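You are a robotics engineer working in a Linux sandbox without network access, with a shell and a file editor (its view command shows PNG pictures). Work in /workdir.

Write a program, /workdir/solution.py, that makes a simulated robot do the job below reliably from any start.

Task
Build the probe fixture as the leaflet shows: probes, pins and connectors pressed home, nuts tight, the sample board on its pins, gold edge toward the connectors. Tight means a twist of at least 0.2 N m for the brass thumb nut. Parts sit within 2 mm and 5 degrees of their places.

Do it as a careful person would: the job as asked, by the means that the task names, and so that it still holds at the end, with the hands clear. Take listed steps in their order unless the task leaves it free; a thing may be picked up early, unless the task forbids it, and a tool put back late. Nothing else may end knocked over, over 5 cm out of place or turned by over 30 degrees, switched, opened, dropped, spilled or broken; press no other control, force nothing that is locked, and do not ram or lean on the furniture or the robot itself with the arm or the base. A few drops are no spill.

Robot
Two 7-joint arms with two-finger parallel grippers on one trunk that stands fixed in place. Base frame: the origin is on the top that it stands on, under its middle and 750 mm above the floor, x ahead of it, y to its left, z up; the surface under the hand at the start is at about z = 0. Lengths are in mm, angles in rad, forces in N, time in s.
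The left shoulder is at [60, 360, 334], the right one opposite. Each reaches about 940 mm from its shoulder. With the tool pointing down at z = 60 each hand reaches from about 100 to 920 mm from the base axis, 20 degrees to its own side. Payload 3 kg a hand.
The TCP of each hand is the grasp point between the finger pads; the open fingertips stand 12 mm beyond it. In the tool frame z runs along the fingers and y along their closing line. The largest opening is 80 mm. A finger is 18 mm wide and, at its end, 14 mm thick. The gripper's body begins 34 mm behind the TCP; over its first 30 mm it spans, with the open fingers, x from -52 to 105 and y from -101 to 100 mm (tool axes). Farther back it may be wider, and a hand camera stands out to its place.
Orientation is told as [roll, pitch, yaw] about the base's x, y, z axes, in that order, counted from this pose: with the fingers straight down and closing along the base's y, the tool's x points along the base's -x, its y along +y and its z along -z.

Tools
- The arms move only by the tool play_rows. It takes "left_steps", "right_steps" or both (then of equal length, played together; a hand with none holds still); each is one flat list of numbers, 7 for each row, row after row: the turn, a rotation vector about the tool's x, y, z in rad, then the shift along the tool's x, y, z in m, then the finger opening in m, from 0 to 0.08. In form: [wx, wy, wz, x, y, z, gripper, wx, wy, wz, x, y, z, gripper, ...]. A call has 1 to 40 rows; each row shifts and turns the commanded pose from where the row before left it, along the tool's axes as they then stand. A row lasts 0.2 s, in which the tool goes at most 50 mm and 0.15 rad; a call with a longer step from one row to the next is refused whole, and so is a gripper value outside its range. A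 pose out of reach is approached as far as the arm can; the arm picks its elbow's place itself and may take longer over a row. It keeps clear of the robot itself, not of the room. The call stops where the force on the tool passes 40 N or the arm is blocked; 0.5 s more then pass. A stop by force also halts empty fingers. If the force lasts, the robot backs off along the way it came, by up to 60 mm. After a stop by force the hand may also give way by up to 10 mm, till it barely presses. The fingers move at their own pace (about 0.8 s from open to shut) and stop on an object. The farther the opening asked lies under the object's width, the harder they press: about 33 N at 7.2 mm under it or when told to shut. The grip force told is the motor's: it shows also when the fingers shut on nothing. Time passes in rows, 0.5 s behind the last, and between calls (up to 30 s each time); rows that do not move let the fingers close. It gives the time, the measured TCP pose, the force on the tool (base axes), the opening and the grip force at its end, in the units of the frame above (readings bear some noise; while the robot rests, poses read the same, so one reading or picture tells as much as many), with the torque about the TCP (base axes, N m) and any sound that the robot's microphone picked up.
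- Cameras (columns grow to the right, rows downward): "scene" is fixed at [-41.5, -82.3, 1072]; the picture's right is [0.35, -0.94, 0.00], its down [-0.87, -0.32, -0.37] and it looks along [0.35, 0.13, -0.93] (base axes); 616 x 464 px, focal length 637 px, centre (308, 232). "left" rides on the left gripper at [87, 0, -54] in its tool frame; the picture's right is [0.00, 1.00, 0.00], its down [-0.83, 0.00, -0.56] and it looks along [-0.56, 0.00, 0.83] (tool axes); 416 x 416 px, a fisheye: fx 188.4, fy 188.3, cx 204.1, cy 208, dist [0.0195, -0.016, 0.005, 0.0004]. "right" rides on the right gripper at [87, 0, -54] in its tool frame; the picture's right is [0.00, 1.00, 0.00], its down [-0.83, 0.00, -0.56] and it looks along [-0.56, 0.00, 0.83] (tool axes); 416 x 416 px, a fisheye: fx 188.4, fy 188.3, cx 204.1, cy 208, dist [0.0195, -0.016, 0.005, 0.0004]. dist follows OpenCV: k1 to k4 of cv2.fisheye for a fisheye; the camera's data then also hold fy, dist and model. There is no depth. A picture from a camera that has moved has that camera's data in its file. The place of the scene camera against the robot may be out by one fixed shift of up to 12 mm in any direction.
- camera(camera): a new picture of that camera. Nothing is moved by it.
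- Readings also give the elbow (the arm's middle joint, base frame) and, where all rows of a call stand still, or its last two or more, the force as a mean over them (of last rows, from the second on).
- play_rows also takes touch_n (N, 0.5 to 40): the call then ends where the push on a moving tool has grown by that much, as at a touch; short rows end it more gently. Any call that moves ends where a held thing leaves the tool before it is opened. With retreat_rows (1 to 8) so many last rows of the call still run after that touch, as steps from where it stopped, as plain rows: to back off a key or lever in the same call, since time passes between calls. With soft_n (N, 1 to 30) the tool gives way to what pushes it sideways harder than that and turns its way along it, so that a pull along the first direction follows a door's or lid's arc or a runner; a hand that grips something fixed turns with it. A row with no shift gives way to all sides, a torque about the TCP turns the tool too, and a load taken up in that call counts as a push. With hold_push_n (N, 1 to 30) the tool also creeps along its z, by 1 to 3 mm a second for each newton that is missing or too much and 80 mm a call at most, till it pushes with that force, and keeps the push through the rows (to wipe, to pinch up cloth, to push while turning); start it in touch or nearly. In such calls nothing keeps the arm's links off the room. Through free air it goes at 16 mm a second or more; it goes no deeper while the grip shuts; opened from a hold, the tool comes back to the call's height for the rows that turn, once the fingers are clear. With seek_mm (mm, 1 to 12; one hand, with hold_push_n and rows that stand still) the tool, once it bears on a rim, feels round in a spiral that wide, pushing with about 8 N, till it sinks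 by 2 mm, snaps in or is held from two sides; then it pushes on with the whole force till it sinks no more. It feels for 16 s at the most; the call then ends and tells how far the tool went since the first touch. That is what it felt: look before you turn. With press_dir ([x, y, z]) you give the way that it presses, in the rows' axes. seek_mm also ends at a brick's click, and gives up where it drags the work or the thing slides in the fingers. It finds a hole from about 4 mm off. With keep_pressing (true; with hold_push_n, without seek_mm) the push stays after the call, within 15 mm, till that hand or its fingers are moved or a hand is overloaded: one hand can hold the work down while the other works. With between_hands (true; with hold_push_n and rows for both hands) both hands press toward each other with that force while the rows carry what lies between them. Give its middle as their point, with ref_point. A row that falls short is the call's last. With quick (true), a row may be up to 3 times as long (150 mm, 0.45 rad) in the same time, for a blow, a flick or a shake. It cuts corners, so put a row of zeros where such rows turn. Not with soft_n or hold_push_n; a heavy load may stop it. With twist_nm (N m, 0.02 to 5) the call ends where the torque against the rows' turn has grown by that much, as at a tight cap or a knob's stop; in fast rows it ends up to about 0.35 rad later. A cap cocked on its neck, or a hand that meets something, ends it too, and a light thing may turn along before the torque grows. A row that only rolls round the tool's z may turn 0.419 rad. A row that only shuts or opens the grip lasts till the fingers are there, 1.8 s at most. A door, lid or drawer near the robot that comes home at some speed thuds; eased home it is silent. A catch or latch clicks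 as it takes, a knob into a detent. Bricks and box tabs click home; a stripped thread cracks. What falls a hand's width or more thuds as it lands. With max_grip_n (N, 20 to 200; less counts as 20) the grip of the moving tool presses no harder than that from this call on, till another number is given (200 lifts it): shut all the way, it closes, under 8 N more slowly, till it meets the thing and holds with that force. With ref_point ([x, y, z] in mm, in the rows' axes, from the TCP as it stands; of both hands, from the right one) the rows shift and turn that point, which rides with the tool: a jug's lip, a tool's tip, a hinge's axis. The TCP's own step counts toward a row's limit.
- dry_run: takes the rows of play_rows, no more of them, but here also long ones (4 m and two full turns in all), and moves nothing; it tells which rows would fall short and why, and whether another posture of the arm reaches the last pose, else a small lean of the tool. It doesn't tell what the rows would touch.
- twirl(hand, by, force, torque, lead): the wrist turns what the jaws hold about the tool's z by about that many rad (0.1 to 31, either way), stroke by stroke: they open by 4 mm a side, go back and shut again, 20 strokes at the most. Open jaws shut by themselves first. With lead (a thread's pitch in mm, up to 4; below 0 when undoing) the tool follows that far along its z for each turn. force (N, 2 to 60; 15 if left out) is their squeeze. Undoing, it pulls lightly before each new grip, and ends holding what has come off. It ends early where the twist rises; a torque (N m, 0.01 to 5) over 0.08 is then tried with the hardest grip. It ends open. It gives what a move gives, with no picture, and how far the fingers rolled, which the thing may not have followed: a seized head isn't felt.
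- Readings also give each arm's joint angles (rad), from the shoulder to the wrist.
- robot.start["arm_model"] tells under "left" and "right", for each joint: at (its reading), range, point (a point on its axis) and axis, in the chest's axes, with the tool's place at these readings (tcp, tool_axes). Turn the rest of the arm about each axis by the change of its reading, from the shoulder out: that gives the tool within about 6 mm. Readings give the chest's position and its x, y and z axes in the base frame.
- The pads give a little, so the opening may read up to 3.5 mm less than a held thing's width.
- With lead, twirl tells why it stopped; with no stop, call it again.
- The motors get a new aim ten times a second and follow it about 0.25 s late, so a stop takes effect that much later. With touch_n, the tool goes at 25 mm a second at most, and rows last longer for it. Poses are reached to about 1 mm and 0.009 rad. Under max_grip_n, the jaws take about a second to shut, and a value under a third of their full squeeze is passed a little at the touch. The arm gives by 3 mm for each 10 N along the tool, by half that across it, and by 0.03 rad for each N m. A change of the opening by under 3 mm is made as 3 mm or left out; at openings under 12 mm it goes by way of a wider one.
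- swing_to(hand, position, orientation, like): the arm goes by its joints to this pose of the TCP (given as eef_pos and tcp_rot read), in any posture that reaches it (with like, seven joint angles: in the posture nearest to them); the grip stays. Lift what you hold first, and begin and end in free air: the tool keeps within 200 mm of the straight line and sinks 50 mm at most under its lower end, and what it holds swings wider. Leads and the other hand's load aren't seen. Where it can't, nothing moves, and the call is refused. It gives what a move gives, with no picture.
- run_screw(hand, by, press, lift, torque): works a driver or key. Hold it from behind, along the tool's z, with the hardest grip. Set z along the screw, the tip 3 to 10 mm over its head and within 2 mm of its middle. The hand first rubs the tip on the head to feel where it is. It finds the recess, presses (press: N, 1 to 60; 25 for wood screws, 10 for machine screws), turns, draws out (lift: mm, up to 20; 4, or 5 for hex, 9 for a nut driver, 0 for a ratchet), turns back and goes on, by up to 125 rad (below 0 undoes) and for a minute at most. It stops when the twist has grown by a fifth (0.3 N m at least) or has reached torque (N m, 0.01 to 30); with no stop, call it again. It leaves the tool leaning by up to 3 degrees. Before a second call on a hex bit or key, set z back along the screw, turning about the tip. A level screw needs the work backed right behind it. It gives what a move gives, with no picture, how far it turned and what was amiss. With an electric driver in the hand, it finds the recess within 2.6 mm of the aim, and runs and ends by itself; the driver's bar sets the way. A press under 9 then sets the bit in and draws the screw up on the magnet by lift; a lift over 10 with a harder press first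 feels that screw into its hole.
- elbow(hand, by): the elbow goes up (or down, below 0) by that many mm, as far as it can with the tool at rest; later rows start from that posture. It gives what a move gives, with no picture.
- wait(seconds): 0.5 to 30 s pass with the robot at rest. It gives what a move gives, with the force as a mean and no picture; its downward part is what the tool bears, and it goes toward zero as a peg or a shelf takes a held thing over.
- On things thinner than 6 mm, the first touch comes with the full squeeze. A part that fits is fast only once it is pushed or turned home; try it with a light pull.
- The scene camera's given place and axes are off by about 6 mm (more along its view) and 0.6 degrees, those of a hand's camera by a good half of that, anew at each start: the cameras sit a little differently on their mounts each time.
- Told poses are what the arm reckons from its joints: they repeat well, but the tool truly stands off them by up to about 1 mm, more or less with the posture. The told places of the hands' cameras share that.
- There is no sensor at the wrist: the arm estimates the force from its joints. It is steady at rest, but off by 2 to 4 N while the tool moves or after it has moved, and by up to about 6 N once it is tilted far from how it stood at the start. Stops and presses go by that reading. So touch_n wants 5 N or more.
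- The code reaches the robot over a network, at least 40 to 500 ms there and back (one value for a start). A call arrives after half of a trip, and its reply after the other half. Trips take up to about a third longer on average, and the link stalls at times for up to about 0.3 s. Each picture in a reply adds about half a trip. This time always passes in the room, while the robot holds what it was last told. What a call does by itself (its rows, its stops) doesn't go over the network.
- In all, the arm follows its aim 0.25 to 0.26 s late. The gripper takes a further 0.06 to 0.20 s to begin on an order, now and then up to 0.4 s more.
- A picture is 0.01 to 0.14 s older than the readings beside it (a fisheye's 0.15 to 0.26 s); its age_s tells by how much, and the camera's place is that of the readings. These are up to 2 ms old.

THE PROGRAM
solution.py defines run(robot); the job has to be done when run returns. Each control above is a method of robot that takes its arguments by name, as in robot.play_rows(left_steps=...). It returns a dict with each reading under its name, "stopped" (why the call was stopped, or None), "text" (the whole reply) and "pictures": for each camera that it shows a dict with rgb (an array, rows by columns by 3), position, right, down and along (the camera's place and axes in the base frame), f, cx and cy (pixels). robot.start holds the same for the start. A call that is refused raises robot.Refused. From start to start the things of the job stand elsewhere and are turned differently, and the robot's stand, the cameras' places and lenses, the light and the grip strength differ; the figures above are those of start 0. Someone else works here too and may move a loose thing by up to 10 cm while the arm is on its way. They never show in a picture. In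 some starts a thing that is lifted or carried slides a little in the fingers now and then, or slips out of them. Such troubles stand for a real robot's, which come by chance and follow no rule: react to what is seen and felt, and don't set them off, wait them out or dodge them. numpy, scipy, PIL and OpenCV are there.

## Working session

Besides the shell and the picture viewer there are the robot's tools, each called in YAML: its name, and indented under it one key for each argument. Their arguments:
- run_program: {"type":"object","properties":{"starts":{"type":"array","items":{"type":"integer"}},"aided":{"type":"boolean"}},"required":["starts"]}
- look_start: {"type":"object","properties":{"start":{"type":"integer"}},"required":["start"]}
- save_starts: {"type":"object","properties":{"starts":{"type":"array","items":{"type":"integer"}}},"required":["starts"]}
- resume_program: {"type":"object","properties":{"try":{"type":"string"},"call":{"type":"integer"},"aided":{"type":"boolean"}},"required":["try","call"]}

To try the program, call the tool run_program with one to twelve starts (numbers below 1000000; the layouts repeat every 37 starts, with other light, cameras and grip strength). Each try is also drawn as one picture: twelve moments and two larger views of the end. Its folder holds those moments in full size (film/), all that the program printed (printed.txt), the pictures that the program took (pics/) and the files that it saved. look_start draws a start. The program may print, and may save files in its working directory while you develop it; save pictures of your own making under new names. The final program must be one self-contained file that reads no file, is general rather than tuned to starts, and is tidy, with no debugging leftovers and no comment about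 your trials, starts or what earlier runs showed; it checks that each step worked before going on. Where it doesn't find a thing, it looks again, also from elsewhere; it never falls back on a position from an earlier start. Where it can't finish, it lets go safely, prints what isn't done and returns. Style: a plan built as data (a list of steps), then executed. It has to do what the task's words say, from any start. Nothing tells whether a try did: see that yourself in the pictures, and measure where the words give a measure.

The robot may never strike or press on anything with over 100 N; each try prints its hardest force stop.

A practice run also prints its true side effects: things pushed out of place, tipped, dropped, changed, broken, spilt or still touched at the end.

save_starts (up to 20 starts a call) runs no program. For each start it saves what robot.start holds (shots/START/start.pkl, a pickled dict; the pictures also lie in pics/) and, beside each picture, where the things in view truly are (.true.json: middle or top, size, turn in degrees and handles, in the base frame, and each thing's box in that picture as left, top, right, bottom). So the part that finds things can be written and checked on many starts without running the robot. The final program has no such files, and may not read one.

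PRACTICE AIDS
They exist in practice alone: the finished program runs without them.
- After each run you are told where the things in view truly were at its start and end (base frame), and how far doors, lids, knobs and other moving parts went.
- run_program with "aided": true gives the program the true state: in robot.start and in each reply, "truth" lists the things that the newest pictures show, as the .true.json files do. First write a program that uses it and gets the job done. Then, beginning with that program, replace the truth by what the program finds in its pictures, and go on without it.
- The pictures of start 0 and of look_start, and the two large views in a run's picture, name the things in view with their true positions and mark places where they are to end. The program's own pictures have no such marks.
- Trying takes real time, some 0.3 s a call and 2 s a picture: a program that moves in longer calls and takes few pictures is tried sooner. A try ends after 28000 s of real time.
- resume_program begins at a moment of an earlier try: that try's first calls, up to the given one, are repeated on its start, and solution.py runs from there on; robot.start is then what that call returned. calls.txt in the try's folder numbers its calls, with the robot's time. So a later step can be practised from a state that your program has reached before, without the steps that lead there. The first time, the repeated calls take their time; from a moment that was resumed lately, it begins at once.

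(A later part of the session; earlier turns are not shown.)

View /workdir/w/m.png

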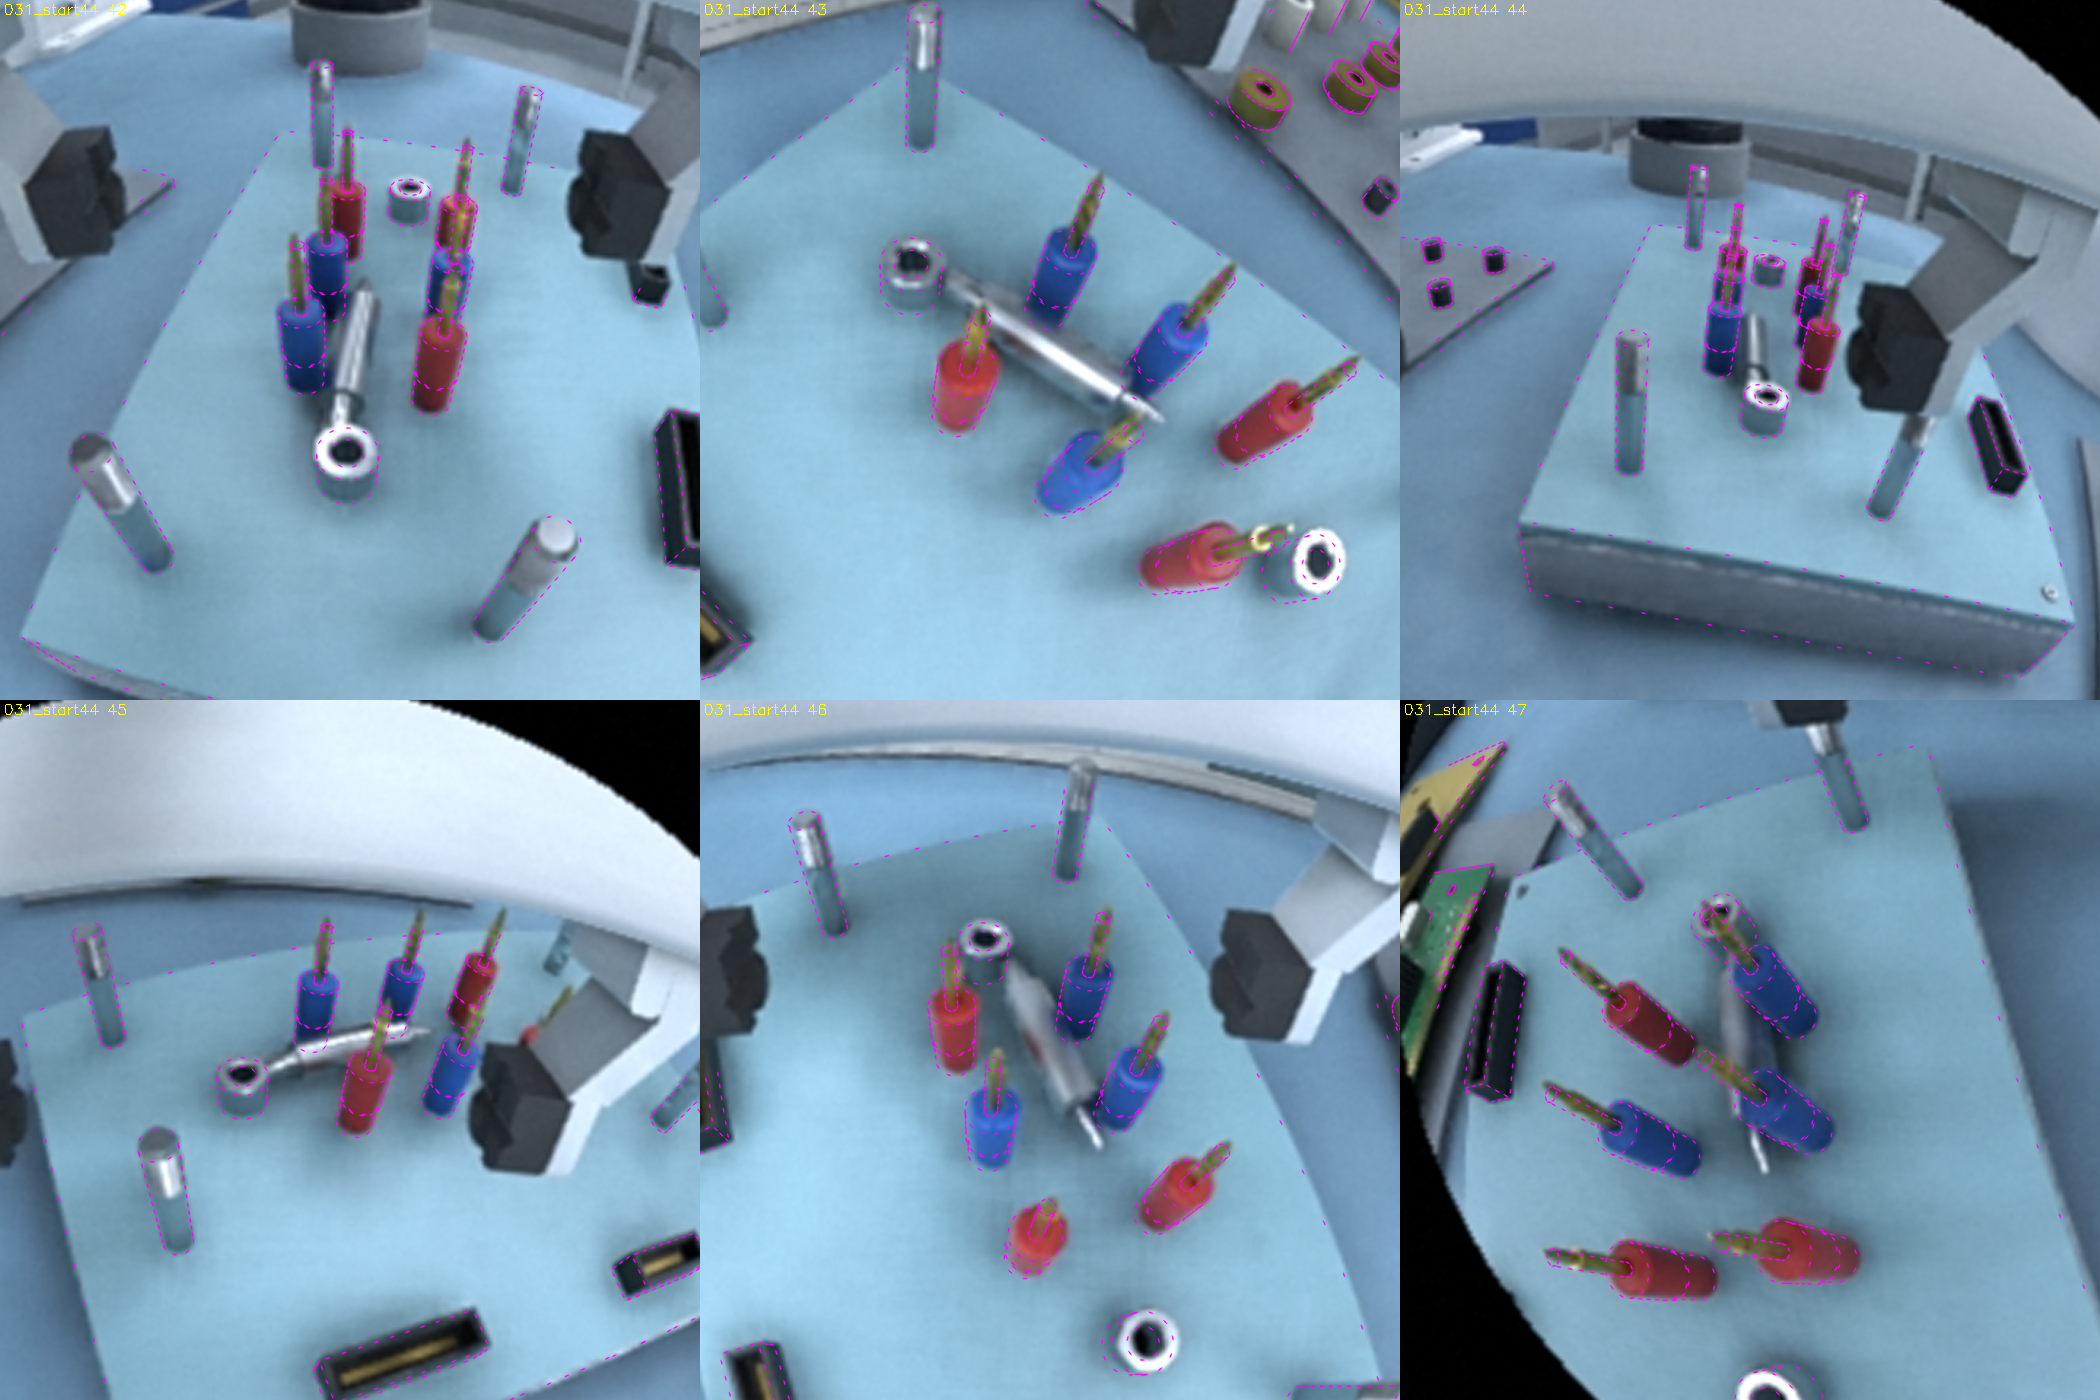

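```bash
cd /workdir; ls; ls w; wc -l w/src/*.py; cat w/extra.py | head -30; nproc
```

```text
pics
runs
shots
solution.py
start0
w
__pycache__
a.txt
arm1.py
b.txt
ba0.py
ba1.pkl
build.py
cal_013_start1.pkl
cal_013_start12.pkl
cal_013_start17.pkl
cal_013_start2.pkl
cal_013_start20.pkl
cal_013_start24.pkl
cal_013_start26.pkl
cal_013_start28.pkl
cal_013_start3.pkl
cal_013_start6.pkl
cal_013_start8.pkl
cal_013_start9.pkl
cam0.py
drift.py
dv.py
e.py
ed.py
extra.py
found_013_start28.pkl
found_013_start9.pkl
hook.py
hyp.pkl
ins.py
lg.py
lg.sh
lib0.py
m.png
m2.png
m3.png
mont.py
nuts.py
o1.txt
o2.txt
oldworld
ov_board.pkl
ov_green.pkl
ov_grey.pkl
ov_nut.pkl
ov_pin.pkl
ov_plate.pkl
ov_probe.pkl
ov_spacer.pkl
p0.pkl
pk.py
sh.py
smoke.py
sol.py
src
src_024
src_026
src_027
src_031
src_v0
sv.py
t1.py
t10.py
t11.py
t12.py
t13.py
t14.py
t15.py
t16.py
t17.py
t18.py
t19.py
t2.py
t20.py
t21.py
t22.py
t23.py
t24.py
t25.py
t26.py
t27.py
t28.py
t29.py
t3.py
t30.py
t31.py
t32.py
t33.py
t34.py
t35.py
t36.py
t37.py
t38.py
t39.py
t4.py
t40.py
t41.py
t42.py
t43.py
t44.py
t5.py
t50.py
t51.py
t52.py
t53.py
t54.py
t55.py
t56.py
t57.py
t58.py
t59.py
t6.py
t60.py
t61.py
t62.py
t63.py
t64.py
t65.py
t66.py
t7.py
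t8.py
t9.py
tab.py
v.py
v1.py
v2.py
world_013_start1.pkl
world_013_start12.pkl
world_013_start17.pkl
world_013_start2.pkl
world_013_start20.pkl
world_013_start24.pkl
world_013_start26.pkl
world_013_start28.pkl
world_013_start3.pkl
world_013_start6.pkl
world_013_start8.pkl
world_013_start9.pkl
x1.py
   96 w/src/10_head.py
  117 w/src/20_shape.py
  174 w/src/30_models.py
  177 w/src/40_view.py
  228 w/src/50_match.py
  170 w/src/60_arm.py
  142 w/src/70_plan.py
  219 w/src/80_bench.py
  390 w/src/85_job.py
   37 w/src/90_plan.py
 1750 total
CAP=3600
def _exp(job,r,step):
    if step is not _ALL[16]: return
    arm=[a for a in job.arms if not a.resting][0]; rb=arm.robot
    nut=[t for t in job.known('nut') if t.seat][0]
    start=Pose(turn(0.6*Z)@arm.aim.R,nut.pose(arm.grip.pose.p))
    arm.opening=35; arm.go(start+30*Z); job.creep(arm,start); arm.shut()
    g=rb.wait(seconds=0.5)[arm.side+'_grip_force']
    if g<27:
      for shut in (0,1):
        for th in ((0.05,0.1,0.15,0.2) if not shut else (0.15,0.2,0.25,0.3,0.35,0.4)):
            res=[]
            for i in range(5):
                arm.opening=35; arm.play([arm.aim,start])
                if shut: arm.shut()
                st=job.stroke(arm,0.6,0,pace=0.1,twist_nm=th)
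                res.append(f"{arm.bearing(start)[1]-arm.bearing(arm.pose)[1]:.2f}" if st else '-')
            log('RES',g,shut,th,res)
      for tq in (0.22,0.3,0.4):
        arm.opening=35; arm.play([arm.aim,start])
        r=rb.twirl(hand=arm.side,by=3,force=15,torque=tq,lead=1.5); log('TWIRL',r['text'][:500]); arm.read(r); arm.aim=arm.pose
      arm.opening=35; arm.play([arm.aim,start]); arm.shut(); job.stroke(arm,0.6,0,pace=0.1)
    job.release(arm)
_wrap(Job,'do',after=_exp)
2
```

```bash
cd /workdir/w/src; cat 10_head.py 20_shape.py 30_models.py 40_view.py
```

```text
"""Builds the probe fixture with two arms and their hand cameras.

Lengths are in mm and angles in rad. Things are modelled as a few rods and blocks, whose
edges and colours are matched to the pictures. PLAN, at the end, lists the steps of the job.
"""
from collections import namedtuple
from copy import copy
from dataclasses import dataclass, replace
from functools import lru_cache
from itertools import product

import cv2
import numpy as np
from scipy.spatial.transform import Rotation

# ---------------------------------------------------------------- geometry

X, Y, Z = np.eye(3)


def turn(vector):
    return Rotation.from_rotvec(vector).as_matrix()


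def turn_of(matrix):
    return Rotation.from_matrix(matrix).as_rotvec()


def length(vector):
    return np.linalg.norm(vector, axis=-1)


def unit(vector):
    return vector / (length(vector)[..., None] + 1e-9)


def beyond(vector, leeway):
    """The part of a vector that exceeds the leeway."""
    return unit(vector) * max(0, length(vector) - leeway)


def wrap(angle, period=2 * np.pi):
    return (angle + period / 2) % period - period / 2


def spread(low, high, step):
    """The middles of equal pieces of low..high, none longer than step."""
    count = max(1, int(np.ceil((high - low) / step)))
    return low + (np.arange(count) + 0.5) * (high - low) / count


class Pose:
    """A rigid placement: axes R (as columns) and origin p."""

    def __init__(self, R=np.eye(3), p=(0, 0, 0)):
        self.R, self.p = np.array(R, float), np.array(p, float)

    def __call__(self, points):
        return np.asarray(points) @ self.R.T + self.p

    def __matmul__(self, other):
        return Pose(self.R @ other.R, self(other.p))

    def __add__(self, shift):
        return Pose(self.R, self.p + shift)

    def inverse(self):
        return Pose(self.R.T, -self.R.T @ self.p)

    def turned(self, vector, pivot):
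        R = turn(vector)
        return Pose(R @ self.R, R @ (self.p - pivot) + pivot)

    @property
    def yaw(self):
        return np.arctan2(self.R[1, 0], self.R[0, 0])


def tool_axes(yaw, pitch=0.0, roll=0.0):
    return Rotation.from_euler("xyz", [roll, pitch, yaw]).as_matrix() @ np.diag([-1.0, 1, -1])


def tilt_of(direction):
    """The turn that takes the vertical to a direction."""
    return unit(np.cross(Z, direction)) * np.arccos(np.clip(direction[2], -1, 1))


def angle_between(one, other):
    return np.arccos(np.clip(((one.R * other.R).sum() - 1) / 2, -1, 1))


def around(point, reach):
    """A square area: least and most x, then y."""
    return point[0] - reach, point[0] + reach, point[1] - reach, point[1] + reach


# ---------------------------------------------------------------- shapes

Solid = namedtuple("Solid", "middle half round colour")


def rod(radius, low, high, colour=None, x=0, y=0):
    return Solid((x, y, (low + high) / 2), (radius, radius, (high - low) / 2), True, colour)


def block(long, wide, low, high, colour=None, x=0, y=0):
    return Solid((x, y, (low + high) / 2), (long / 2, wide / 2, (high - low) / 2), False, colour)


def hole(radius, level, x=0, y=0):
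    return rod(radius, level, level, None, x, y)


def edges_of(solid, step):
    """Rows of: place (3), direction (3), the two faces' normals (3, 3), radius, angle from the eye."""
    middle, half, none = np.array(solid.middle, float), np.array(solid.half, float), np.zeros(3)
    if solid.round:
        for side, angle in product((-1, 1) if half[2] else (1 if middle[2] else -1,), spread(0, 2 * np.pi, min(1.0, step / half[0]))):
            yield [*(middle + side * half[2] * Z), *none, *(side * Z), *none, half[0], angle]
        for side, level in product((-1, 1) if half[2] else (), spread(-half[2], half[2], step)):
            yield [*(middle + level * Z), *Z, *Z, *-Z, half[0], side * np.pi / 2]
        return
    for (i, j, k), a, b in product(((0, 1, 2), (1, 2, 0), (2, 0, 1)), (-1, 1), (-1, 1)):
        along, first, second = np.eye(3)[i], a * np.eye(3)[j], b * np.eye(3)[k]
        for t in spread(-half[i], half[i], step * max(1, half[i] / 30)) if half[i] > 2 else ():
            yield [*(middle + t * along + (first + second) * half), *along, *first, *second, 0, 0]


def points_in(solid, step, reach=1.0):
    """A grid of points through the solid, out to the given share of its size."""
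    lines = [np.linspace(-h, h, int(np.ceil(2 * h / step)) + 1) for h in np.array(solid.half) * reach]
    grid = np.array(list(product(*lines)))
    if solid.round:
        grid[:, :2] *= np.minimum(1, solid.half[0] * reach / (length(grid[:, :2]) + 1e-9))[:, None]
    return grid + solid.middle


class Shape:
    """Rods along z and blocks, in a thing's own frame. The first solid is its main body."""

    def __init__(self, *solids, step=3.0, middle=None):
        self.solids = solids
        self.bulk = [s for s in solids if s.half[2] > 0]
        self.middles = np.array([s.middle for s in self.bulk], float)
        self.halves = np.array([s.half for s in self.bulk], float)
        self.round = np.array([s.round for s in self.bulk])
        self.middle = np.array(middle or solids[0].middle, float)
        self.radius = (length(self.middles - self.middle) + length(self.halves)).max()
        self.edges = np.array([row for s in solids for row in edges_of(s, step)], np.float32)
        alike = np.hstack([self.edges[:, 3:13], (self.edges[:, 13] * self.edges[:, 5])[:, None]])
        self.groups = np.concatenate([[0], np.cumsum(np.diff(alike, axis=0).any(1))])
        cloud = np.vstack([points_in(s, max(5, step / 3)) for s in self.bulk])
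        self.cloud = cloud[self.gap(cloud) > -0.5]
        self.core = points_in(solids[0], max(4, max(solids[0].half) / 3), 0.6)
        spots = [(p, s.colour) for s in self.bulk if s.colour
                 for p in points_in(s, max(6, max(s.half) / 3), 0.7 if max(s.half) > 10 else 0.55)]
        self.spots = np.array([p for p, _ in spots], np.float32).reshape(-1, 3)
        self.tints = np.array([colour for _, colour in spots])

    def outline(self, eye, stride=1):
        """Edge points, their directions and which face the eye, for eyes (n, 3) in the own frame."""
        place, direction, first, second = (self.edges[::stride, i:i + 3] for i in (0, 3, 6, 9))
        radius, angle = self.edges[::stride, 12:13], self.edges[::stride, 13]
        sight = eye[:, None] - place
        bearing = np.arctan2(sight[..., 1], sight[..., 0]) + angle
        cos, sin = np.cos(bearing), np.sin(bearing)
        outward, onward = np.stack([cos, sin, 0 * cos], -1), np.stack([-sin, cos, 0 * cos], -1)
        rim = ~direction.any(1)
        facing = ((sight * first).sum(-1) > 0) | ((sight * second).sum(-1) > 0) | (rim & (np.cos(angle) > 0))
        return place + radius * outward, direction + rim[:, None] * onward, facing

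    def entries(self, eye, points, grow=0.0):
        """For each point and solid: at what share of the way from the eye the solid is entered."""
        start, way = eye - self.middles, (points - eye)[:, None] + 1e-7
        half = self.halves + grow
        ends = np.stack([(-half - start) / way, (half - start) / way])
        enter, leave = ends.min(0).max(-1), ends.max(0).min(-1)
        a, b = (way[..., :2] ** 2).sum(-1), (way * start)[..., :2].sum(-1)
        square = b * b - a * ((start[:, :2] ** 2).sum(-1) - half[:, 0] ** 2)
        root = np.sqrt(np.abs(square)) * np.sign(square)
        enter = np.where(self.round, np.maximum(enter, (-b - root) / a), enter)
        leave = np.where(self.round, np.minimum(leave, (-b + root) / a), leave)
        return np.where((enter < leave) & (enter > 0), enter, np.inf)

    def tints_seen(self, eye):
        """For each coloured spot: the colour that the eye meets on the way to it, and where."""
        entries = self.entries(eye, self.spots)
        fronts = eye + np.minimum(entries.min(1), 1)[:, None] * (self.spots - eye)
        return np.array([solid.colour or "" for solid in self.bulk])[entries.argmin(1)], fronts

    def from_above(self, axes):
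        """A copy without the edges and spots that mostly lie hidden when it rests with these axes."""
        eyes = self.middle + np.array([[110 * np.cos(a), 110 * np.sin(a), 200] for a in np.arange(12) * np.pi / 6]) @ axes
        points, _, facing = self.outline(eyes)
        shown = np.array([(self.entries(eye, row, -0.4) >= 1).all(1) for eye, row in zip(eyes, points)])
        spots = np.mean([self.tints_seen(eye)[0] == self.tints for eye in eyes], 0) > 0.45
        seen = copy(self)
        seen.edges = self.edges[(shown & facing).sum(0) > 0.6 * facing.sum(0)]
        seen.spots, seen.tints = self.spots[spots], self.tints[spots]
        return seen

    def lowest(self, pose):
        return (self.middles @ pose.R[2] - self.halves @ np.abs(pose.R[2])).min() + pose.p[2]

    def gap(self, points):
        """The distance of each point from the shape; below zero inside it."""
        offset = np.abs(np.asarray(points)[:, None] - self.middles)
        over = offset - self.halves
        over[:, self.round, 0] = length(offset[:, self.round, :2]) - self.halves[self.round, 0]
        over[:, self.round, 1] = -np.inf
        return (length(np.maximum(over, 0)) + np.minimum(over.max(-1), 0)).min(1)


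# ---------------------------------------------------------------- the things

# Colours against the gripper's white: log(R/G), log(B/G), leeway in both, least and most brightness.
COLOURS = {
    "red": (0.88, -0.07, 0.5, 0.3, 0.2, 2), "blue": (-0.37, 0.48, 0.3, 0.22, 0.2, 2),
    "green": (-0.65, -0.42, 0.45, 0.27, 0.2, 2), "brass": (0.18, -0.6, 0.17, 0.3, 0.2, 2),
    "yellow": (0.12, -0.42, 0.14, 0.2, 0.4, 2), "cyan": (-0.19, 0.03, 0.1, 0.06, 0.55, 2),
    "white": (0.03, -0.06, 0.09, 0.08, 0.65, 2), "grey": (-0.02, 0.0, 0.11, 0.12, 0.3, 0.95),
    "steel": (-0.1, 0.02, 0.24, 0.15, 0.12, 2), "black": (0, 0, 0.4, 0.4, 0.01, 0.47),
    "paper": (0.03, -0.04, 0.11, 0.09, 0.4, 2), "cloth": (0.15, -0.85, 0.15, 0.25, 0.3, 2),
}
FAINT_EDGE, GLARE = 0.025, 235

BASE_TOP, SOCKET_TOP, STUD_TOP = 35, 46, 79
SOCKETS = {"red": [(-28, 3), (28, 3), (28, 37)], "blue": [(0, 3), (-28, 37), (0, 37)]}
BUSHINGS = [(-56, 20), (56, 20)]
STUDS = [(-86, -18), (86, 58), (86, -18), (-86, 58)]

BASE = Shape(
    block(227, 168, 0, BASE_TOP, "cyan"),
    *[solid for colour, places in SOCKETS.items() for x, y in places
      for solid in (rod(5, BASE_TOP, SOCKET_TOP, colour, x, y), hole(2, SOCKET_TOP, x, y))],
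    *[solid for x, y in BUSHINGS for solid in (rod(7, BASE_TOP, SOCKET_TOP, None, x, y), hole(3.7, SOCKET_TOP, x, y))],
    *[rod(3.9, BASE_TOP, STUD_TOP, None, x, y) for x, y in STUDS],
    block(40, 10, BASE_TOP, SOCKET_TOP, "black", -45, -66), block(30, 10, BASE_TOP, SOCKET_TOP, "black", 45, -66), step=4)

PROBE_RACKS = list(product((-75, -25, 25), (-92, -46), [9]))
PIN_RACKS = [(75, -92, 9), (75, -46, 9)]
CONNECTOR_RACKS = {44: (-45, 92, 11), 34: (47, 92, 11)}
TRAY = Shape(
    block(200, 230, 0, 7, "grey"), *[rod(5.8, 7, 19, "black", x, y) for x, y, _ in PROBE_RACKS],
    *[rod(8, 7, 19, "black", x, y) for x, y, _ in PIN_RACKS], *[rod(3, 7, 19, None, x, 46) for x in (-75, -25, 25, 75)],
    *[block(long + 1.4, 14.3, 7, 21, "black", x, y) for long, (x, y, _) in CONNECTOR_RACKS.items()], step=4)

PLATE = Shape(
    block(204, 104, 0, 5, "yellow"), *[block(42.6, 9, 5, 18, "black", y=side * 45) for side in (-1, 1)],
    *[hole(4.1, 5, x, y - 20) for x, y in STUDS], *[hole(6.3, 5, x, y - 20) for x, y in BUSHINGS],
    *[hole(2.3, 5, x, y - 20) for places in SOCKETS.values() for x, y in places], step=4)
BOARD = Shape(
    block(136, 55.6, 0, 2.2, "green"), block(26.4, 27.8, 2.2, 18.3, "black", y=4),
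    block(102.6, 6.8, 1.8, 2.7, "yellow", y=-24.4), block(18.5, 12.6, 2.2, 11.5, "white", 34, 15),
    *[hole(2.5, 2.2, x, y - 20) for x, y in BUSHINGS], step=4)
LEAFLET = Shape(block(420, 305, -2, 0, "paper", y=152.5), step=3, middle=(0, 30, -1))
LEAFLET_STAND = Shape(block(450, 320, -140, 0, "paper", y=155), step=50)
PIN = Shape(rod(5.9, 10, 47, "steel"), rod(3.5, 0.5, 10), rod(2.2, 47, 55))
SPACER = Shape(rod(8.8, 0, 29, "white"), hole(4.1, 29), hole(4.1, 0))
NUT = Shape(rod(12.4, 4, 15.4, "brass"), rod(7.5, 0, 4, "brass"), hole(4.2, 15.4), hole(4.2, 0))


def probe(colour):
    return Shape(rod(5.4, 10, 24, colour), rod(1.5, 1.2, 10), rod(1.4, 24, 44))


def connector(long, colour):
    return Shape(block(long - 0.4, 12.7, 8.5, 28, colour), block(long - 7.5, 6, 0, 8.5, "black"))


@lru_cache(None)
def hand(narrow, wide):
    """The gripper in its tool frame. Each finger fills its way between the two openings."""
    fingers = [block(20, thick + (wide - narrow) / 2, low, high, y=side * (thick + (wide + narrow) / 2) / 2)
               for thick, low, high in ((14, -8, 12), (21, -18, -8), (29, -34, -18)) for side in (-1, 1)]
    return Shape(*fingers, block(44, 204, -110, -34), block(27, 34, -80, -45, x=-38.5),
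                 block(38, 34, -85, -49, x=91), rod(48, -260, -110), step=20)


MOUNT = Pose(Rotation.from_euler("zy", [np.pi / 2, -0.5968]).as_matrix(), (86.55, 0, -53.35))
PADS = Shape(*[block(17.8, 9, -6.3, 8.6, "black", y=side * 44.5) for side in (-1, 1)], step=2)

# A way to rest: its axes, the turn about the vertical after which it looks the same (0: any),
# how far it may lean, the level of its foot where that is certain, and the least score to be believed.
Stance = namedtuple("Stance", "axes period lean level least", defaults=(1.0, None, 0.28))

# A way to be held: the tool's pose in the part's frame, the width between the pads, and how poor a hold it is
# (None: a makeshift, in which the part shifts as the fingers shut).
Grip = namedtuple("Grip", "pose width cost")


def tipped(*degrees, axis=Y):
    return [Stance(turn(axis * np.radians(angle)), 2 * np.pi, least=0.37) for angle in degrees]


def upright(lean):
    return Stance(np.eye(3), 0, lean)


def grips(width, points, yaw=0.0, pitch=0.0, roll=0.0, backs=(0, 3.5), cost=0.0):
    """Grips at each of the points, best first: leaning or not, drawn back or not, the camera on either side."""
    leans = np.radians([0, 15, -15, 30, -30, 45, -45])
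    for (rank, point), lean, back, way in product(enumerate(points), leans, backs, (0, np.pi)):
        R = tool_axes(yaw, pitch, roll) @ turn(lean * Y) @ turn(way * Z)
        yield Grip(Pose(R, point - back * R[:, 2]), width, cost + 0.7 * rank + 3 * abs(lean) + 0.25 * back)


def side_grips(width, *levels, yaw=0.0, cost=0.5):
    return grips(width, [level * Z for level in levels], yaw, np.pi / 2, backs=(0, 4, 7), cost=cost)


def deep_grips(width, point, **how):
    """Grips in which the fingertips all but reach the level of the point."""
    return [grip._replace(pose=grip.pose + abs(grip.pose.R[2]) @ (10, 0, 12.6) * Z)
            for grip in grips(width, [point], backs=[0], **how)]


def spins(count):
    return [Pose(turn(2 * np.pi * i / count * Z)) for i in range(count)]


@dataclass(eq=False)
class Kind:
    """twins: the turns that leave it as it was; racks: its places on the tray; shown: the share of it that shows;
    lean: how far the tool may lean against it while it is put on."""
    name: str
    shape: Shape
    count: int
    stances: list
    twins: list = ()
    grips: list = ()
    racks: list = ()
    shown: float = 1.0
    lean: float = 1.0

    def __post_init__(self):
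        def fits(grip):
            fingers = hand(grip.width + 5, grip.width + 12)
            return (fingers.gap(grip.pose.inverse()(self.shape.cloud)).min() > 0.5
                    and self.shape.gap(grip.pose(fingers.cloud)).min() > 0.3)

        self.round = self.shape.solids[0].round
        self.grips = sorted(filter(fits, self.grips), key=lambda grip: grip.cost)

    def goes_on_in(self, grip):
        return abs(grip.pose.R[2, 2]) > np.cos(self.lean)


def probe_kind(colour):
    return Kind(f"{colour} probe", probe(colour), 3, [*tipped(90), upright(0.2), *tipped(45, 135)], spins(24),
                [*grips(11, [24.5 * Z], backs=(0, 2.5, 5)), *side_grips(11, 17, 6)], PROBE_RACKS)


def connector_kind(colour, long):
    along = [x * X for x in (0, long / 2 - 9, 9 - long / 2)]
    return Kind(f"{colour} connector", connector(long, colour), 1,
                [Stance(np.eye(3), np.pi, 0.2), *tipped(90, 45, axis=X), *tipped(90, 180, 45), *tipped(135, axis=X)], spins(2),
                [*grips(13, [25 * Z + x for x in along], backs=(0, 3, 6)), *grips(long, [25 * Z], np.pi / 2, cost=1),
                 *side_grips(long, 16, 11, yaw=np.pi / 2), *grips(13, [12 * Z + along[2]], pitch=np.pi / 2, cost=1),
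                 *grips(13, [12 * Z], pitch=np.pi, cost=1), *grips(long, [12 * Z], np.pi / 2, np.pi, cost=1),
                 *grips(28, [14 * Z + x for x in along], roll=np.pi / 2, backs=(4, 7), cost=1)],
                [CONNECTOR_RACKS[long]])


FLAT = Stance(np.eye(3), 2 * np.pi, 0, 0)
KINDS = {kind.name: kind for kind in (
    Kind("base", BASE, 1, [FLAT]),
    Kind("leaflet", LEAFLET, 1, [Stance(turn(-Z * np.pi / 2) @ turn(X * np.pi / 3), 1.2, 0, 4)], shown=0.8),
    Kind("plate", PLATE, 1, [Stance(np.eye(3), np.pi)], spins(2),
         [*deep_grips(10, (0, 45, 5)), *deep_grips(43, (0, 45, 5), yaw=np.pi / 2, cost=7)]),
    Kind("board", BOARD, 1, [Stance(np.eye(3), 2 * np.pi)], spins(1),
         [*grips(28, [(0, 4, 15.5)], backs=(0, 3, 6)), *grips(27, [(0, -4, 15.5)], np.pi / 2, backs=(0, 3, 6), cost=1.5)]),
    Kind("tray", TRAY, 1, [FLAT], shown=0.45),
    probe_kind("red"), probe_kind("blue"),
    Kind("pin", PIN, 2, [*tipped(90), upright(0.2)._replace(least=0.33), *tipped(45, 135)], spins(24),
         [*grips(12, [36 * Z, 42 * Z]), *side_grips(12, 28, 16)], PIN_RACKS),
    Kind("nut", NUT, 4, [upright(0.3), *tipped(90, 40, 135, 180)], spins(24),
         [*grips(25, [15.5 * Z]), *side_grips(25, 10), *grips(25, [2.5 * Z], pitch=np.pi, cost=1)], lean=0.3),
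    Kind("spacer", SPACER, 4, [upright(0.1), Stance(turn(Y * np.pi / 2), np.pi, least=0.33), *tipped(35)],
         spins(24) + [Pose(turn(np.pi * Y), 29 * Z) @ spin for spin in spins(24)],
         [*grips(17, [27 * Z, 30 * Z]), *side_grips(17, 14.5, 6),
          *grips(29, [(x, 0, 14.5) for x in (0, 5, -5)], roll=np.pi / 2, backs=(4,), cost=1)], shown=0.7),
    connector_kind("green", 34), connector_kind("grey", 44),
)}
LARGE = "base", "leaflet", "plate", "board", "tray"


# ---------------------------------------------------------------- pictures

def pick_up(image, pixels):
    """The image's values at fractional pixel places; zero outside it."""
    flat = np.float32(pixels).reshape(-1, 2)
    padded = np.vstack([flat, np.zeros((1024 - len(flat) % 1024, 2), np.float32)]).reshape(-1, 1024, 2)
    values = cv2.remap(image, padded, None, cv2.INTER_LINEAR)
    return values.reshape(-1, *image.shape[2:])[:len(flat)].reshape(pixels.shape[:-1] + image.shape[2:])


def blur(image, width):
    return cv2.GaussianBlur(image, (0, 0), width)


def eye_of(picture):
    axes = np.array([picture["right"], picture["down"], picture["along"]]).T
    return Pose(Rotation.from_matrix(axes).as_matrix(), picture["position"])


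@lru_cache(None)
def pixel_grid(height, width):
    return np.float32(np.dstack(np.meshgrid(np.arange(width), np.arange(height))))


class View:
    """One picture of a hand's fisheye camera, with the place that it was taken from."""

    def __init__(self, picture, eye, white=(190, 190, 190)):
        self.eye, self.rgb, self.white = eye, np.float32(picture["rgb"]), np.float32(white)
        self.focal = np.float32([picture["f"], picture["fy"]])
        self.centre = np.float32([picture["cx"], picture["cy"]])
        self.dist = [float(k) for k in picture["dist"]]
        self.pixels = pixel_grid(*self.rgb.shape[:2])
        self.clear = np.float32(length(self.pixels - self.centre) < 0.485 * self.rgb.shape[1])
        self.bare = self

    def project(self, points):
        q = (np.float32(points) - np.float32(self.eye.p)) @ np.float32(self.eye.R)
        across = np.hypot(q[..., 0], q[..., 1]) + 1e-6
        angle = np.arctan2(across, q[..., 2])
        square, (k1, k2, k3, k4) = angle * angle, self.dist
        bent = angle * (1 + square * (k1 + square * (k2 + square * (k3 + square * k4))))
        return q[..., :2] * (bent / across)[..., None] * self.focal + self.centre

    def rays(self, pixels):
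        flat = (pixels - self.centre) / self.focal
        angle = bent = length(flat)[..., None]
        for _ in range(3):
            angle = bent / (1 + sum(k * angle ** (2 * i + 2) for i, k in enumerate(self.dist)))
        return np.concatenate([unit(flat) * np.sin(angle), np.cos(angle)], -1) @ self.eye.R.T

    def cover(self, shape, pose, grow=1.5):
        """Leaves out the part of the picture that this shape hides; the whole is kept as bare."""
        self.bare = copy(self)
        coarse = self.pixels[1::3, 1::3]
        inward = pose.inverse()
        far = inward(self.eye.p + 1000 * self.rays(coarse.reshape(-1, 2)))
        free = np.isinf(shape.entries(inward(self.eye.p), far, grow)).all(1).reshape(coarse.shape[:2])
        self.clear = self.clear * (cv2.resize(np.float32(free), self.clear.shape[::-1]) > 0.7)

    def sees(self, points):
        return pick_up(self.clear, self.project(points)) > 0.99

    @lru_cache(24)
    def lines(self, width):
        """The direction of the local edge, as a doubled angle; of length one on a clear edge."""
        if width:
            return blur(self.lines(0), width)
        log = np.log(self.rgb + 10)
        gx, gy = (cv2.Scharr(log, -1, *d, scale=1 / 32) for d in ((1, 0), (0, 1)))
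        xx, yy, xy = (cv2.transform(square, np.full((1, 3), 1 / 3)) for square in (gx * gx, gy * gy, gx * gy))
        return np.dstack([xx - yy, 2 * xy]) / (xx + yy + FAINT_EDGE ** 2)[..., None]

    @lru_cache(1)
    def busy(self, width):
        """How rich in edges each pixel's surroundings are."""
        return blur(cv2.magnitude(*cv2.split(self.lines(1.0))), width)

    @lru_cache(36)
    def colour(self, name, width):
        """How well each pixel has the named colour, from zero to one."""
        if width:
            return blur(self.colour(name, 0), width)
        red, blue, red_leeway, blue_leeway, least, most = COLOURS[name]
        r, g, b = cv2.split(np.log((self.rgb + 10) / (self.white + 10)))
        off, light = ((r - g - red) / red_leeway) ** 2 + ((b - g - blue) / blue_leeway) ** 2, np.exp(10 * cv2.max(r, cv2.max(g, b)))
        return 1 / (1 + off * off * off + least ** 10 / light + light / most ** 10)


@dataclass(eq=False)
class Thing:
    shape: Shape
    pose: Pose
    kind: Kind = None
    stance: Stance = None
    score: float = 1.0
    seat: Pose = None

    @property
    def middle(self):
        return self.pose(self.shape.middle)

    def gap(self, points):
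        return self.shape.gap(self.pose.inverse()(points))


def unhidden(view, points, things):
    """Which points the view shows, with these things in the way."""
    seen = view.sees(points)
    ways = unit(points - view.eye.p)
    for thing in things:
        near = seen & (length(np.cross(ways, thing.middle - view.eye.p)) < thing.shape.radius)
        if near.any():
            inward = thing.pose.inverse()
            seen[near] = (thing.shape.entries(inward(view.eye.p), inward(points[near]), -0.4) >= 1).all(1)
    return seen


def trace(view, shape, pose, others=()):
    """The visible edge points of a placed shape, their pixels, the normals there and their edges' numbers."""
    points, directions, facing = shape.outline(pose.inverse()(view.eye.p)[None])
    points, directions = pose(points[facing]), directions[facing] @ pose.R.T
    pixels = view.project(points)
    along = view.project(points + directions) - pixels
    scale = view.focal[0] / length(points - view.eye.p)
    keep = unhidden(view, points, [Thing(shape, pose), *others]) & (length(along) > 0.25 * scale)
    return points[keep], pixels[keep], unit(along[keep])[:, ::-1] * [-1, 1], shape.groups[facing[0]][keep]


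def edge_offsets(view, pixels, normals, window):
    """How far along each normal the picture's edge lies, and how clear it is there."""
    places = np.arange(-int(5 * window) - 2, int(5 * window) + 3) / 2
    profile = pick_up(view.rgb, pixels[:, None] + places[:, None] * normals[:, None])
    change = profile[:, 2:] - profile[:, :-2]
    slope = length(change)
    clearness = np.tanh(slope / (length(profile[:, 1:-1]) + 20) / (2 * FAINT_EDGE))
    left, middle, right = slope[:, :-2], slope[:, 1:-1], slope[:, 2:]
    merit = ((middle >= left) & (middle > right)) * (clearness * slope ** 0.3)[:, 1:-1]
    best = np.argmax(merit * np.exp(-0.5 * (places[2:-2] / window) ** 2), 1)
    at = np.arange(len(best)), best
    nudge = 0.25 * (right - left)[at] / (2 * middle - left - right + 1e-6)[at]
    offsets = places[2:-2][best] + np.clip(nudge, -0.5, 0.5)
    lines = pick_up(view.lines(0), pixels + offsets[:, None] * normals)
    return offsets, np.clip(agreement(lines, normals), 0, 1) * (merit[at] > 0)


def agreement(lines, normals):
    nx, ny = normals[..., 0], normals[..., 1]
    return lines[..., 0] * (nx * nx - ny * ny) + lines[..., 1] * 2 * nx * ny


def fit(shape, pose, views, doubt, others=(), axes=np.eye(3), pivot=None):
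    """Moves a pose till the shape's edges lie on those of the views.

    doubt tells how far it may be off: three turns about the pivot and three shifts, in the given axes.
    """
    pivot = pose(shape.middle) if pivot is None else pivot
    doubt, moved = np.array(doubt, float), np.zeros(6)
    for window in (2.5, 1.8, 1.2, 0.9, 0.9):
        normal, target = np.eye(6), -moved
        for view in views:
            points, pixels, normals, _ = trace(view, shape, pose, others)
            if len(points) < 4:
                continue
            offsets, clearness = edge_offsets(view, pixels, normals, window)
            pull = ((view.project(points[:, None] + np.eye(3) / 2) - pixels[:, None]) * normals[:, None]).sum(-1) * 2
            slopes = np.hstack([np.cross(points - pivot, pull) @ axes, pull @ axes]) * doubt
            weights = clearness / (1 + (offsets / (0.6 * window)) ** 2) / window ** 2
            normal = normal + slopes.T @ (slopes * weights[:, None])
            target = target + slopes.T @ (offsets * weights)
        step = np.linalg.solve(normal, target)
        moved += step
        vector, shift = (step * doubt).reshape(2, 3) @ axes.T
        pose, pivot = pose.turned(vector, pivot) + shift, pivot + shift
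    return pose
```

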